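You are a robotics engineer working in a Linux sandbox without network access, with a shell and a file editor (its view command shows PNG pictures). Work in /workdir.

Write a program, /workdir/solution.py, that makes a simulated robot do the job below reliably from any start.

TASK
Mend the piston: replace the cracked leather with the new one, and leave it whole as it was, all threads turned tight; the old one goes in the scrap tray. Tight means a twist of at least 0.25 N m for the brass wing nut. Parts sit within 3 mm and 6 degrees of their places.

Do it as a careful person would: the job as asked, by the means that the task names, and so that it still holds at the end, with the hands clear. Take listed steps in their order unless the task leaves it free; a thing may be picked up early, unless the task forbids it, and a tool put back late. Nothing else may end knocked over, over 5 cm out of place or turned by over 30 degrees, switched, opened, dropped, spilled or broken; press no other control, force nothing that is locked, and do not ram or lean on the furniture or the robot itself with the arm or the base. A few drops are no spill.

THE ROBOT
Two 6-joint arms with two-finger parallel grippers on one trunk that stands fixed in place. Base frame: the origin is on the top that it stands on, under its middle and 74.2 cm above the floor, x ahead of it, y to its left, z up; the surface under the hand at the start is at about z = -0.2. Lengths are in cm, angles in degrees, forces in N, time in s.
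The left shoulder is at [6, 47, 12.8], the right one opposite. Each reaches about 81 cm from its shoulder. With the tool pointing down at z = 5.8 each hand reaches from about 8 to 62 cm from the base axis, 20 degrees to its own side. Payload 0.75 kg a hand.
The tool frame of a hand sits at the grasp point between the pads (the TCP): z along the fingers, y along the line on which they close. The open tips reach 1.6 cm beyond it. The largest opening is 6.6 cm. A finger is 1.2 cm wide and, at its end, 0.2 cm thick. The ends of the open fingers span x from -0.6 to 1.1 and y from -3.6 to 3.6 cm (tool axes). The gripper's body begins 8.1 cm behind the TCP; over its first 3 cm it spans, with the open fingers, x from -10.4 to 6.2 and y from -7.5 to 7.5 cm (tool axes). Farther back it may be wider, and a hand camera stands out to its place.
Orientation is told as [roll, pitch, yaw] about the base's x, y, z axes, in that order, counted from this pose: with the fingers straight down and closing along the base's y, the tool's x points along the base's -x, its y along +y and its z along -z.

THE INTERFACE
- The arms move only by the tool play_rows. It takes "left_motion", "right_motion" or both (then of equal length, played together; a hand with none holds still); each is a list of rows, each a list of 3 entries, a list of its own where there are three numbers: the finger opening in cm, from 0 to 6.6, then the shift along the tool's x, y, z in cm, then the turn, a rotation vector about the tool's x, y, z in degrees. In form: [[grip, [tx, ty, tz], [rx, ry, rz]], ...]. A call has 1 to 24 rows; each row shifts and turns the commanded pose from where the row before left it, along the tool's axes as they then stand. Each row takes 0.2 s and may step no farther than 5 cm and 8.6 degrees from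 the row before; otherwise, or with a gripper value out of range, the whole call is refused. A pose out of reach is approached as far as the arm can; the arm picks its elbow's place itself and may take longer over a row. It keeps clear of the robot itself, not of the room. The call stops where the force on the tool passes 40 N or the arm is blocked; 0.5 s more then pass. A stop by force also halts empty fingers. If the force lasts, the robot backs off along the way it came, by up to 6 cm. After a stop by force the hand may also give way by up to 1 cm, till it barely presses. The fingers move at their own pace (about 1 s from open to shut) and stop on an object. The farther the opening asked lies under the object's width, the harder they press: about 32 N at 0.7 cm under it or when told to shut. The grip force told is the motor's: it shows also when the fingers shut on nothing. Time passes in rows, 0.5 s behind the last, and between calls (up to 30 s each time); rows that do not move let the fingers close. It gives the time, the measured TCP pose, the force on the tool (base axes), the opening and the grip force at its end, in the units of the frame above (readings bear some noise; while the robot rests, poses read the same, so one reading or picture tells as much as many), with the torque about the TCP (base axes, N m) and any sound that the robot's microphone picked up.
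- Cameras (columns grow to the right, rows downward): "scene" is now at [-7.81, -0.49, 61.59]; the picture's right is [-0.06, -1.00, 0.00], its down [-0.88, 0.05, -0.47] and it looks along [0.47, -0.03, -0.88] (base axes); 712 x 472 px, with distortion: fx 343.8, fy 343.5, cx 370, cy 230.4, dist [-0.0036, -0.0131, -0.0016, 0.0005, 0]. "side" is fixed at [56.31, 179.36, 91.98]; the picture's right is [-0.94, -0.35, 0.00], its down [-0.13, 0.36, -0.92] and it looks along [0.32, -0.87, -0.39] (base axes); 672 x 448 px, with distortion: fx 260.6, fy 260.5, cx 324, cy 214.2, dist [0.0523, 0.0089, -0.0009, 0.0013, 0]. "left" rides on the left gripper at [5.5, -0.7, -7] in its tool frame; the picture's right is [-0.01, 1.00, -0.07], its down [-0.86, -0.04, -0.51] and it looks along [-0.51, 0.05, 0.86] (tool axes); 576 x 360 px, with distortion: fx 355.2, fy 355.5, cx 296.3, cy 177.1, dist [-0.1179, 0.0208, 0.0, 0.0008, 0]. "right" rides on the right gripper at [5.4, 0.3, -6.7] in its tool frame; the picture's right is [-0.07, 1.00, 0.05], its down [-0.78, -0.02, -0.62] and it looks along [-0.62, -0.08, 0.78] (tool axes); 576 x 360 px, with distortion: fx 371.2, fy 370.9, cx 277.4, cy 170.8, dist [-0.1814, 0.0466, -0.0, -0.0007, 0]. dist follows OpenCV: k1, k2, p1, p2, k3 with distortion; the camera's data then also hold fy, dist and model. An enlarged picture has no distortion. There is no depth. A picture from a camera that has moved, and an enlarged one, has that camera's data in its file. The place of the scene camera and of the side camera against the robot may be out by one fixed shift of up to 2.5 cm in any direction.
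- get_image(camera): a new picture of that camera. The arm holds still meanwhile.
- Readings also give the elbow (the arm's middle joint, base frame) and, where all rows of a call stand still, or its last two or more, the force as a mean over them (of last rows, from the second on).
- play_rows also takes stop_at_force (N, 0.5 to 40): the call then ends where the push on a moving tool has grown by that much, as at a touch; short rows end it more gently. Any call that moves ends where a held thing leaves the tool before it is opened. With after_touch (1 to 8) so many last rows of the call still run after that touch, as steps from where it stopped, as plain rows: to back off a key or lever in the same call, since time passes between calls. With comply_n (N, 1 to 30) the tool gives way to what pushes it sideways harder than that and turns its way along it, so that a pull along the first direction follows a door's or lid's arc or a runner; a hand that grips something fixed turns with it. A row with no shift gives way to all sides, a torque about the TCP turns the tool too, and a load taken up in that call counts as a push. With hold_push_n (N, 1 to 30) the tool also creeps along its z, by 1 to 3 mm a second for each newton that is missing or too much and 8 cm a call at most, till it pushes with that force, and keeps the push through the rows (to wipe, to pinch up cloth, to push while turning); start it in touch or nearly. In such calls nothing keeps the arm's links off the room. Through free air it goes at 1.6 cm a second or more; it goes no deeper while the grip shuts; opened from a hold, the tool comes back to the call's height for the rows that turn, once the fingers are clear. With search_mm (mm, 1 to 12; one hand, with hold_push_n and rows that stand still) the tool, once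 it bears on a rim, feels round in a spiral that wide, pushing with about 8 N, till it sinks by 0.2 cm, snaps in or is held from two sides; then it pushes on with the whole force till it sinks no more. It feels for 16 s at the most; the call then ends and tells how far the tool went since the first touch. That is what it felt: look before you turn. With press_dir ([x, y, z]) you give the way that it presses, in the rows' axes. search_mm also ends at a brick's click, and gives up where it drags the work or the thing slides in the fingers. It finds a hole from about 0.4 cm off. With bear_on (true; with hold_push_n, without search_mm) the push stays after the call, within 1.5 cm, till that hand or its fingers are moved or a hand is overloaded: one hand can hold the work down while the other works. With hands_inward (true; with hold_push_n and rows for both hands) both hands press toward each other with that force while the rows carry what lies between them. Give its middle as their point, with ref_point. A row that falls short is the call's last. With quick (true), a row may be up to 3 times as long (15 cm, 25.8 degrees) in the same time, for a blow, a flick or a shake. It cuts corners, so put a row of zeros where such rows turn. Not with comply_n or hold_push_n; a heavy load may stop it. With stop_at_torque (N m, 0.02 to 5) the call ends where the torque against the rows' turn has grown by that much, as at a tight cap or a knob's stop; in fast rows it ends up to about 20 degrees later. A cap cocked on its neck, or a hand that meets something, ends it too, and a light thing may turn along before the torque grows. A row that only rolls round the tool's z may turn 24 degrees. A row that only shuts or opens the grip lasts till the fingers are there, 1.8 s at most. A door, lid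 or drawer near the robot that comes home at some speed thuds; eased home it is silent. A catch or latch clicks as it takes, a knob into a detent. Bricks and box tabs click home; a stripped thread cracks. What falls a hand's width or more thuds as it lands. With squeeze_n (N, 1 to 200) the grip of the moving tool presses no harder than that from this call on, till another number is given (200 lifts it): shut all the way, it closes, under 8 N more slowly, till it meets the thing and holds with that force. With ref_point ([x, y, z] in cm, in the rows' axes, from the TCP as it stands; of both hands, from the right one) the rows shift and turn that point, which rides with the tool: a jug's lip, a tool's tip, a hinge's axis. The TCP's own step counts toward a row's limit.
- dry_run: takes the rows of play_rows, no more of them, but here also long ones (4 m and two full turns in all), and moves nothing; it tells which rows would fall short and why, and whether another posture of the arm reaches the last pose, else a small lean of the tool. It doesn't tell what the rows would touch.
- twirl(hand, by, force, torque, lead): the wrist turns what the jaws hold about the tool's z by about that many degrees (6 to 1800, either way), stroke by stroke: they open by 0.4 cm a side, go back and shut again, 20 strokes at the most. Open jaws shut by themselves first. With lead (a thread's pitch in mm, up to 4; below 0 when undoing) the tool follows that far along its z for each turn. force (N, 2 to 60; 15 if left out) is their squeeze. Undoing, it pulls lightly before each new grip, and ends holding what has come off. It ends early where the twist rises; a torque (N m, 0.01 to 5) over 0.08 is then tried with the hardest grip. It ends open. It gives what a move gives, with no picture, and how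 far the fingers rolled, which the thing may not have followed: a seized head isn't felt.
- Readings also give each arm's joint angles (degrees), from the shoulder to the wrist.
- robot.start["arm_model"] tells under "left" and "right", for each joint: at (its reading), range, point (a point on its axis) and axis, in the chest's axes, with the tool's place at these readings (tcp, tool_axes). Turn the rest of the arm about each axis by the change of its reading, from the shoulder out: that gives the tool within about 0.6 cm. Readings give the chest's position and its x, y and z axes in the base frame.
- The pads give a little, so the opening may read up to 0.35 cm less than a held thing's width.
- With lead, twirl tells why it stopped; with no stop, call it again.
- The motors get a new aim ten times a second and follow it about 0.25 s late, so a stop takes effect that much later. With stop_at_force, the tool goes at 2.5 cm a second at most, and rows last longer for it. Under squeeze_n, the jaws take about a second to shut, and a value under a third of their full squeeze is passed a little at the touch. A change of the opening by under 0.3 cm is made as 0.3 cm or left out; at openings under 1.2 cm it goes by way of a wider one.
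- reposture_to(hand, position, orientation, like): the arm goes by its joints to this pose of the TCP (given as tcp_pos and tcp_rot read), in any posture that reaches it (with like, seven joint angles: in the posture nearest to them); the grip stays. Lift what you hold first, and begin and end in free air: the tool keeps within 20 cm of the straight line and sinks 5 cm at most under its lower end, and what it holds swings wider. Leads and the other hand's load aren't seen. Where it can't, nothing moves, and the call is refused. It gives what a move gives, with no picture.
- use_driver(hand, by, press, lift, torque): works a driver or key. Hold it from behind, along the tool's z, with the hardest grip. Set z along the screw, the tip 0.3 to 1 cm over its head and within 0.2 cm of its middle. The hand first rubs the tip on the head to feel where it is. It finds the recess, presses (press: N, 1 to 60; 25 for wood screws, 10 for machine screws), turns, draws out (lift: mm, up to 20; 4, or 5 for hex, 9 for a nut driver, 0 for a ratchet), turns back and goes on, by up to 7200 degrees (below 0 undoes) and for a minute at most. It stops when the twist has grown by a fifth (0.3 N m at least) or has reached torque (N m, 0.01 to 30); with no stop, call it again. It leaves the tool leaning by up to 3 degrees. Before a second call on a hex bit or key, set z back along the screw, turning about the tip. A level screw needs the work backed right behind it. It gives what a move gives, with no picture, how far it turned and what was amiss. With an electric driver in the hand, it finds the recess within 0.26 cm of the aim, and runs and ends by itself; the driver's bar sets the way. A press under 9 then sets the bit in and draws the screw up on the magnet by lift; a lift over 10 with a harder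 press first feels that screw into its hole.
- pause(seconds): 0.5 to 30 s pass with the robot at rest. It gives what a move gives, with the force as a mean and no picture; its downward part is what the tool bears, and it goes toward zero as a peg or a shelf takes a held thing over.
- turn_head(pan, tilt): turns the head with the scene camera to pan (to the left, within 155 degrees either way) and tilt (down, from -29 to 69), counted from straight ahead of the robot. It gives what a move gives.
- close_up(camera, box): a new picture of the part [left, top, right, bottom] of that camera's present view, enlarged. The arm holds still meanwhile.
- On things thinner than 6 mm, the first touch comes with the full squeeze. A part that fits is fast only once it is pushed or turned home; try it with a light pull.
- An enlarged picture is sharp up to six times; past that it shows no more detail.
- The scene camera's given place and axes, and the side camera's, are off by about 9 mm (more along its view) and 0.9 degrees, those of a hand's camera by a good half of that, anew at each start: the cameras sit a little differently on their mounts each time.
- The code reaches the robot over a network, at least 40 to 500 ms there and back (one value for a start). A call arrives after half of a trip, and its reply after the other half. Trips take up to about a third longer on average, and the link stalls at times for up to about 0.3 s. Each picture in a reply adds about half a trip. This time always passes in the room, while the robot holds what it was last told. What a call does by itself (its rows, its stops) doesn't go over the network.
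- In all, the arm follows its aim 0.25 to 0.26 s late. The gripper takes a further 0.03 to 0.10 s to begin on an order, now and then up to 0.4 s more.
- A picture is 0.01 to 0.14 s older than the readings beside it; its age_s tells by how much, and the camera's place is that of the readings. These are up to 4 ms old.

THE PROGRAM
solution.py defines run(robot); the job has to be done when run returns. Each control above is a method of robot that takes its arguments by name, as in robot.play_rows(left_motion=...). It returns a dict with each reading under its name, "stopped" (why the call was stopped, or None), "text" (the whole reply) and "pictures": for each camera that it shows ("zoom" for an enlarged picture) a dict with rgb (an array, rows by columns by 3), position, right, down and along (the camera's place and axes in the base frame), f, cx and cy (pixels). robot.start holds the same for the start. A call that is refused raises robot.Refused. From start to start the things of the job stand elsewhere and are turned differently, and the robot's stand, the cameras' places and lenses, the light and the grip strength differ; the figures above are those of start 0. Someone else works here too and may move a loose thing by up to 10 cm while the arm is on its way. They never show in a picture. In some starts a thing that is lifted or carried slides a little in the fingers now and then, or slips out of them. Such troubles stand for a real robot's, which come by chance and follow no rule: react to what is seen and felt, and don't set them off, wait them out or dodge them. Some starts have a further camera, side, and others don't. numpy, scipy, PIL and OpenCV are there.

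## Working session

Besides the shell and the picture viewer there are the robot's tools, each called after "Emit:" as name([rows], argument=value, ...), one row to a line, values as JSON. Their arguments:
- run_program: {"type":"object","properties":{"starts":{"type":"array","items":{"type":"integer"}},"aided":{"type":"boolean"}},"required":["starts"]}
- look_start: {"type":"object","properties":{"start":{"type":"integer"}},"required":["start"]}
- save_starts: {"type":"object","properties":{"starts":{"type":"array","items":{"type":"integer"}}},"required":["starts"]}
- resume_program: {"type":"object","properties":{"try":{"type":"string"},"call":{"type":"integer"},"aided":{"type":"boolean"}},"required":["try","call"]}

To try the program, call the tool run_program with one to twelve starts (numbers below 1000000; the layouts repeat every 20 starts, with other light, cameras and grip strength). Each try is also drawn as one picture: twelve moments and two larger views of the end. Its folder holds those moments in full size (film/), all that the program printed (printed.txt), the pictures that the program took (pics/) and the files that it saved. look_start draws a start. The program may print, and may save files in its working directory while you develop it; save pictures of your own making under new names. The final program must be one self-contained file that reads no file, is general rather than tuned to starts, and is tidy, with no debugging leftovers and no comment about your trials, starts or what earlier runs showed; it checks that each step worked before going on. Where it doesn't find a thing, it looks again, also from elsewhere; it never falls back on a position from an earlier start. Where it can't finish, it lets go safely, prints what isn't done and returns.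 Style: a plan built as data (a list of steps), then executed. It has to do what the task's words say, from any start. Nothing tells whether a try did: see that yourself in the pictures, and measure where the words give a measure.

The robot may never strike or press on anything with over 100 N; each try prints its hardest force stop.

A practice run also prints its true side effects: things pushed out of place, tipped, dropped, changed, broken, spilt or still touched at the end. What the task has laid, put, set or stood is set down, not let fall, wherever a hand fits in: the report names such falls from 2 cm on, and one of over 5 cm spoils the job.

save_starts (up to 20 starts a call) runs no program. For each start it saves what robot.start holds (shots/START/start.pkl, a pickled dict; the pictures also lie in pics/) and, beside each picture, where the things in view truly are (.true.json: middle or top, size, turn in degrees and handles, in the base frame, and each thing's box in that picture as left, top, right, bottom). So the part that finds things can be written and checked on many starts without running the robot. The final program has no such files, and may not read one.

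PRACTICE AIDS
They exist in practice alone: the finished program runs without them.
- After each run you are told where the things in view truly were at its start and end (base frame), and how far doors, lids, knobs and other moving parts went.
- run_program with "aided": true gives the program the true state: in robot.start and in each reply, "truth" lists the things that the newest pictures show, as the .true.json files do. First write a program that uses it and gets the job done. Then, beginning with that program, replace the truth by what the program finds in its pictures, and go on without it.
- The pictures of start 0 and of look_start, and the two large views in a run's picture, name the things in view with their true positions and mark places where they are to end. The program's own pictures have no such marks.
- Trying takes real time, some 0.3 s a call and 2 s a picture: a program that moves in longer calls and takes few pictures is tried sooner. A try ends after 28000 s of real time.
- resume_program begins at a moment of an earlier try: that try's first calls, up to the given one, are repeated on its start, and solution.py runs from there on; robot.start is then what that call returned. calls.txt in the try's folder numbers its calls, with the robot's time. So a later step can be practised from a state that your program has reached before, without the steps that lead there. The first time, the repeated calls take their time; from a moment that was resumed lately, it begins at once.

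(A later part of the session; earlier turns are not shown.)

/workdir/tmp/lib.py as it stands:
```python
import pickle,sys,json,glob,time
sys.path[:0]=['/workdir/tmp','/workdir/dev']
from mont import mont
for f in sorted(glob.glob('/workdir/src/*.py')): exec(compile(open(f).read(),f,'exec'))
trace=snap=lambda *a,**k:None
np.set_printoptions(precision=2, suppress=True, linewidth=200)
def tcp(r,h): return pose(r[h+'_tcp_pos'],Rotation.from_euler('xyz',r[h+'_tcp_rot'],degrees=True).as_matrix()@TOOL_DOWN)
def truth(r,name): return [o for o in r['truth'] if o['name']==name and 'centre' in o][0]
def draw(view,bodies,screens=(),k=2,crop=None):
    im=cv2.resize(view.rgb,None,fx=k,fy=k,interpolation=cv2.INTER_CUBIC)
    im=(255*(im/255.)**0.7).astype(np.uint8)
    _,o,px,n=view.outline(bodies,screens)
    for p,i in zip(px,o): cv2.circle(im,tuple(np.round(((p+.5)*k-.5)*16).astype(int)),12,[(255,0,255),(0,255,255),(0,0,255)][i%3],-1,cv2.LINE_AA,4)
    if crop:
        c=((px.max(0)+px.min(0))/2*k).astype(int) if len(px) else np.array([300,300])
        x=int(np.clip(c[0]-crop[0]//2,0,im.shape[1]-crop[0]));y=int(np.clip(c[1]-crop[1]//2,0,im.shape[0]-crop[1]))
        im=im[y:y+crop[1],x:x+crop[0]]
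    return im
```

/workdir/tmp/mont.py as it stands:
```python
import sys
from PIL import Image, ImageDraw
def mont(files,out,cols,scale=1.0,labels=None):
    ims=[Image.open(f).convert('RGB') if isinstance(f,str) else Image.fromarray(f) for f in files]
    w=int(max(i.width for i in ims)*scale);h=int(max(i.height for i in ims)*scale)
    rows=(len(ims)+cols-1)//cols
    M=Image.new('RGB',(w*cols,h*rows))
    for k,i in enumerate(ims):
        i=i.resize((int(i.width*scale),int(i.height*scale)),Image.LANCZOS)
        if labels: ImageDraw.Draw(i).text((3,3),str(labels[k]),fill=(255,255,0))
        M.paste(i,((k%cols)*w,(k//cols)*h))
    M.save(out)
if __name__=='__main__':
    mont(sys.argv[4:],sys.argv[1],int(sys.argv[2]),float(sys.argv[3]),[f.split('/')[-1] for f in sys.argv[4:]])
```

```bash
cd /workdir && python - <<'E'
import sys;sys.path.insert(0,'tmp')
from lib import *
for R in('006_start13','008_start13'):
    L=pickle.load(open(f'runs/{R}/log.pkl','rb'))
    for n,k,r in L[-3:]: print(n,r['clock'],r['left_tcp_pos'],r['left_width'],r['left_grasp_force'],r['left_force'])
    print([truth(r,'brass wing nut')['foot_top_z']+[truth(r,'brass wing nut')['yaw']] for n,k,r in L[20:] if r.get('truth')])
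print(L[-1][2]['text'][-500:])
print(sorted(glob.glob('runs/008_start13/film/*')))
E
ls -la --time-style=full-iso runs/006_start13 runs/007_start13 runs/008_start13| grep -e solution -e film.png -e log.pkl -e s0008
```

```text
play_rows 234.0 [19.07, 8.07, 16.96] 1.91 23.7 [2.4, -2.2, 4.4]
play_rows 236.8 [18.77, 8.21, 16.97] 1.91 23.8 [1.5, -0.1, 2.9]
play_rows 238.8 [18.75, 8.15, 17.98] 0.0 23.7 [-0.9, 2.0, -0.7]
[[14.0, 16.6, -85.0], [14.0, 16.6, -85.0], [14.0, 16.6, -85.0], [14.0, 16.6, -85.0], [14.0, 16.6, -85.0], [14.0, 16.6, -85.0], [14.0, 16.6, -85.0], [14.0, 16.6, -47.0], [14.1, 16.6, 12.0], [14.1, 16.6, 72.0], [14.1, 16.6, 72.0], [14.1, 16.6, 72.0], [14.1, 16.6, 72.0], [14.1, 16.6, 72.0], [14.1, 16.6, 72.0], [14.1, 16.6, 72.0], [14.1, 16.6, 72.0], [14.1, 16.6, 72.0], [14.1, 16.7, 132.0], [14.1, 16.7, -168.0], [14.2, 16.7, -108.0], [14.2, 16.7, -108.0], [14.2, 16.7, -108.0], [14.2, 16.7, -108.0], [14.2, 16.7, -108.0], [14.2, 16.7, -108.0], [14.2, 16.7, -108.0], [14.2, 16.7, -108.0], [14.2, 16.7, -108.0], [14.2, 16.7, -108.0], [14.2, 16.7, -108.0], [14.2, 16.7, -108.0], [14.2, 16.7, -108.0], [14.2, 16.7, -108.0], [14.2, 16.7, -108.0], [14.2, 16.7, -108.0], [14.2, 16.7, -48.0], [14.2, 16.8, 12.0], [14.2, 16.8, 72.0], [14.2, 16.8, 72.0], [14.2, 16.8, 72.0], [14.2, 16.8, 72.0], [14.2, 16.8, 72.0], [14.2, 16.8, 72.0], [14.2, 16.8, 72.0], [14.2, 16.8, 72.0], [14.2, 16.8, 72.0], [14.2, 16.8, 73.0], [14.3, 16.8, 132.0], [14.3, 16.8, -168.0], [14.3, 16.9, -108.0], [14.3, 16.9, -108.0], [14.3, 16.9, -108.0], [14.3, 16.9, -108.0], [14.3, 16.9, -108.0], [14.3, 16.9, -108.0], [14.3, 16.9, -108.0], [14.3, 16.9, -108.0], [14.3, 16.9, -108.0], [14.3, 16.9, -108.0], [14.3, 16.9, -108.0], [14.3, 16.9, -48.0], [14.4, 16.9, 13.0], [14.4, 17.0, 72.0], [14.4, 17.0, 73.0], [14.4, 17.0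, 73.0], [14.4, 16.9, 73.0], [14.4, 16.9, 73.0], [14.4, 16.9, 73.0], [14.4, 16.9, 73.0], [14.4, 16.9, 73.0], [14.4, 16.9, 73.0], [14.4, 16.9, 73.0], [14.4, 16.9, 73.0], [14.4, 16.9, 73.0], [14.4, 17.0, 73.0], [14.4, 17.0, 132.0], [14.4, 17.0, -168.0], [14.5, 17.0, -108.0], [14.5, 17.0, -108.0], [14.5, 17.0, -108.0], [14.5, 17.0, -108.0], [14.5, 17.0, -108.0], [14.5, 17.0, -108.0], [14.5, 17.0, -108.0], [14.5, 17.0, -108.0], [14.5, 17.0, -108.0], [14.5, 17.0, -108.0], [14.5, 17.0, -108.0], [14.5, 17.0, -108.0], [14.5, 17.0, -108.0], [14.5, 17.0, -108.0], [14.5, 17.0, -108.0], [14.5, 17.0, -107.0], [14.5, 17.1, -48.0], [14.5, 17.1, 12.0], [14.5, 17.1, 72.0], [14.6, 17.1, 72.0], [14.5, 17.1, 72.0], [14.6, 17.1, 72.0], [14.6, 17.1, 72.0], [14.6, 17.1, 72.0], [14.6, 17.1, 72.0], [14.6, 17.1, 72.0], [14.6, 17.1, 72.0], [14.6, 17.1, 72.0], [14.6, 17.1, 72.0], [14.6, 17.1, 72.0], [14.6, 17.1, 72.0], [14.6, 17.1, 72.0], [14.6, 17.1, 72.0], [14.6, 17.1, 72.0], [14.6, 17.1, 132.0], [14.6, 17.2, -168.0], [14.6, 17.2, -108.0], [14.6, 17.2, -108.0]]
play_rows 288.1 [19.15, 8.04, 16.58] 1.91 30.0 [2.2, -12.3, 4.0]
play_rows 290.0 [19.2, 7.96, 17.04] 1.91 29.9 [0.3, -4.1, -6.0]
play_rows 291.7 [19.27, 7.92, 17.88] 0.0 22.0 [-0.3, 1.0, -0.7]
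[[14.1, 16.6, 82.0], [14.1, 16.6, 82.0], [14.1, 16.6, 70.0], [14.1, 16.6, 57.0], [14.1, 16.6, 57.0], [14.1, 16.6, 57.0], [14.1, 16.6, 57.0], [14.1, 16.6, 57.0], [14.1, 16.6, 57.0], [14.1, 16.6, 57.0], [14.1, 16.6, 57.0], [14.1, 16.6, 57.0], [14.1, 16.6, 57.0], [14.1, 16.6, 57.0], [14.1, 16.6, 57.0], [14.1, 16.6, 57.0], [14.1, 16.6, 57.0], [14.1, 16.6, 57.0], [14.1, 16.6, 57.0], [14.1, 16.6, 57.0], [14.1, 16.6, 57.0], [14.1, 16.6, 40.0], [14.1, 16.7, -171.0], [14.1, 16.7, -165.0], [14.1, 16.7, -177.0], [14.1, 16.7, 171.0], [14.1, 16.7, 171.0], [14.1, 16.7, 171.0], [14.1, 16.7, 171.0], [14.1, 16.7, 171.0], [14.1, 16.7, 171.0], [14.1, 16.7, 171.0], [14.1, 16.7, 171.0], [14.1, 16.7, 171.0], [14.1, 16.7, 171.0], [14.1, 16.7, 171.0], [14.1, 16.7, 171.0], [14.1, 16.7, 171.0], [14.1, 16.7, 171.0], [14.1, 16.7, 171.0], [14.1, 16.7, 171.0], [14.1, 16.7, 171.0], [14.1, 16.7, 171.0], [14.1, 16.7, 171.0], [14.1, 16.7, 171.0], [14.2, 16.8, -23.0], [14.2, 16.8, -17.0], [14.2, 16.8, -27.0], [14.2, 16.8, -37.0], [14.2, 16.8, -37.0], [14.2, 16.8, -37.0], [14.2, 16.8, -37.0], [14.2, 16.8, -37.0], [14.2, 16.8, -37.0], [14.2, 16.8, -37.0], [14.2, 16.8, -37.0], [14.2, 16.8, -37.0], [14.2, 16.8, -37.0], [14.2, 16.8, -37.0], [14.2, 16.8, -37.0], [14.2, 16.8, -37.0], [14.2, 16.8, -37.0], [14.2, 16.8, -37.0], [14.2, 16.8, -37.0], [14.2, 16.8, -37.0], [14.2, 16.8, -37.0], [14.2, 16.8, -37.0], [14.2, 16.8, -37.0], [14.3, 16.8, 134.0], [14.3, 16.8, 134.0], [14.3, 16.8, 125.0], [14.3, 16.8, 116.0], [14.3, 16.8, 116.0], [14.3, 16.8, 116.0], [14.3, 16.8, 116.0], [14.3, 16.8, 116.0], [14.3, 16.8, 116.0], [14.3, 16.8, 116.0], [14.3, 16.8, 116.0], [14.3, 16.8, 116.0], [14.3, 16.8, 116.0], [14.3, 16.8, 116.0], [14.3, 16.8, 116.0], [14.3, 16.8, 116.0], [14.3, 16.8, 116.0], [14.3, 16.8, 116.0], [14.3, 16.8,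 116.0], [14.3, 16.8, 116.0], [14.3, 16.8, 116.0], [14.3, 16.8, 116.0], [14.3, 16.9, -86.0], [14.3, 16.9, -80.0], [14.3, 16.9, -91.0], [14.3, 16.9, -99.0], [14.3, 16.9, -99.0], [14.3, 16.9, -99.0], [14.3, 16.9, -99.0], [14.3, 16.9, -99.0], [14.3, 16.9, -99.0], [14.3, 16.9, -99.0], [14.3, 16.9, -99.0], [14.3, 16.9, -99.0], [14.3, 16.9, -99.0], [14.3, 16.9, -99.0], [14.3, 16.9, -99.0], [14.3, 16.9, -99.0], [14.3, 16.9, -99.0], [14.3, 16.9, -99.0], [14.3, 16.9, -99.0], [14.3, 16.9, -99.0], [14.3, 16.9, -99.0], [14.3, 16.9, -99.0], [14.4, 17.0, 69.0], [14.4, 17.0, 74.0], [14.4, 17.0, 67.0], [14.4, 16.9, 60.0], [14.4, 16.9, 60.0], [14.4, 16.9, 60.0], [14.4, 16.9, 60.0], [14.4, 16.9, 60.0], [14.4, 16.9, 60.0], [14.4, 16.9, 60.0], [14.4, 16.9, 60.0], [14.4, 16.9, 60.0], [14.4, 16.9, 60.0], [14.4, 16.9, 60.0], [14.4, 16.9, 60.0], [14.4, 16.9, 60.0], [14.4, 16.9, 60.0], [14.4, 16.9, 60.0], [14.4, 16.9, 60.0], [14.4, 16.9, 60.0], [14.4, 16.9, 60.0], [14.4, 17.0, 80.0], [14.5, 17.0, -110.0], [14.5, 17.0, -109.0], [14.5, 17.0, -112.0], [14.5, 17.0, -126.0], [14.5, 17.0, -126.0], [14.5, 17.0, -126.0], [14.5, 17.0, -126.0], [14.5, 17.0, -126.0], [14.5, 17.0, -126.0], [14.5, 17.0, -126.0], [14.5, 17.0, -126.0], [14.5, 17.0, -126.0], [14.5, 17.0, -126.0], [14.5, 17.0, -126.0], [14.5, 17.0, -126.0], [14.5, 17.0, -126.0], [14.5, 17.0, -126.0], [14.5, 17.0, -126.0], [14.5, 17.0, -126.0], [14.5, 17.0, -126.0], [14.5, 17.0, -126.0], [14.5, 17.0, -125.0], [14.5, 17.1, -22.0], [14.5, 17.1, 47.0], [14.5, 17.1, 36.0], [14.5, 17.1, 26.0]]
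.9]
right_force: [1.3, 0.0, -0.2]
right_torque: [0.04, 0.03, 0.02]
right_width: 6.6
right_grasp_force: 0.2
right_joint angles: [50.5, -34.6, 0.0, 112.1, -0.3, 87.9, 0.6]
right_elbow: [-1.72, -56.39, 40.89]
left joints allow a turn about the tool's z of: [240.0, -100.0]
chest position: [0.0, 0.01, 12.79]
chest axes: [[1.0, 0.0, 0.0], [0.0, 1.0, 0.0], [0.0, 0.0, 1.0]]
head pan, tilt: [-6.7, 63.6]
stopped in row 5 (left hand): the held thing left the tool; the commanded pose is now the measured one
['runs/008_start13/film/00_0s.png', 'runs/008_start13/film/01_18s.png', 'runs/008_start13/film/02_37s.png', 'runs/008_start13/film/03_59s.png', 'runs/008_start13/film/04_79s.png', 'runs/008_start13/film/05_96s.png', 'runs/008_start13/film/06_117s.png', 'runs/008_start13/film/07_148s.png', 'runs/008_start13/film/08_177s.png', 'runs/008_start13/film/09_220s.png', 'runs/008_start13/film/10_262s.png', 'runs/008_start13/film/11_292s.png']
-rw-r--r--  1 agent agent  1582094 1970-01-01 00:00:00.000000000 +0000 film.png
-rw-r--r--  1 agent agent 12971678 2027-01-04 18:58:47.180978302 +0000 log.pkl
-rw-r--r--  1 agent agent    88110 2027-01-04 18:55:56.211722988 +0000 s0008_001.jpg
-rw-r--r--  1 agent agent    39144 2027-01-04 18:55:45.667915346 +0000 solution.py
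-rw-r--r--  1 agent agent 1492030 1970-01-01 00:00:00.000000000 +0000 film.png
-rw-r--r--  1 agent agent 3797538 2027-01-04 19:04:12.824963678 +0000 log.pkl
-rw-r--r--  1 agent agent   34311 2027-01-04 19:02:38.426226159 +0000 solution.py
-rw-r--r--  1 agent agent  1594181 1970-01-01 00:00:00.000000000 +0000 film.png
-rw-r--r--  1 agent agent 13127184 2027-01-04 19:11:36.096943771 +0000 log.pkl
-rw-r--r--  1 agent agent    88782 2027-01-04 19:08:24.781779071 +0000 s0008_001.jpg
-rw-r--r--  1 agent agent    40737 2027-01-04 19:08:14.508386979 +0000 solution.py
```

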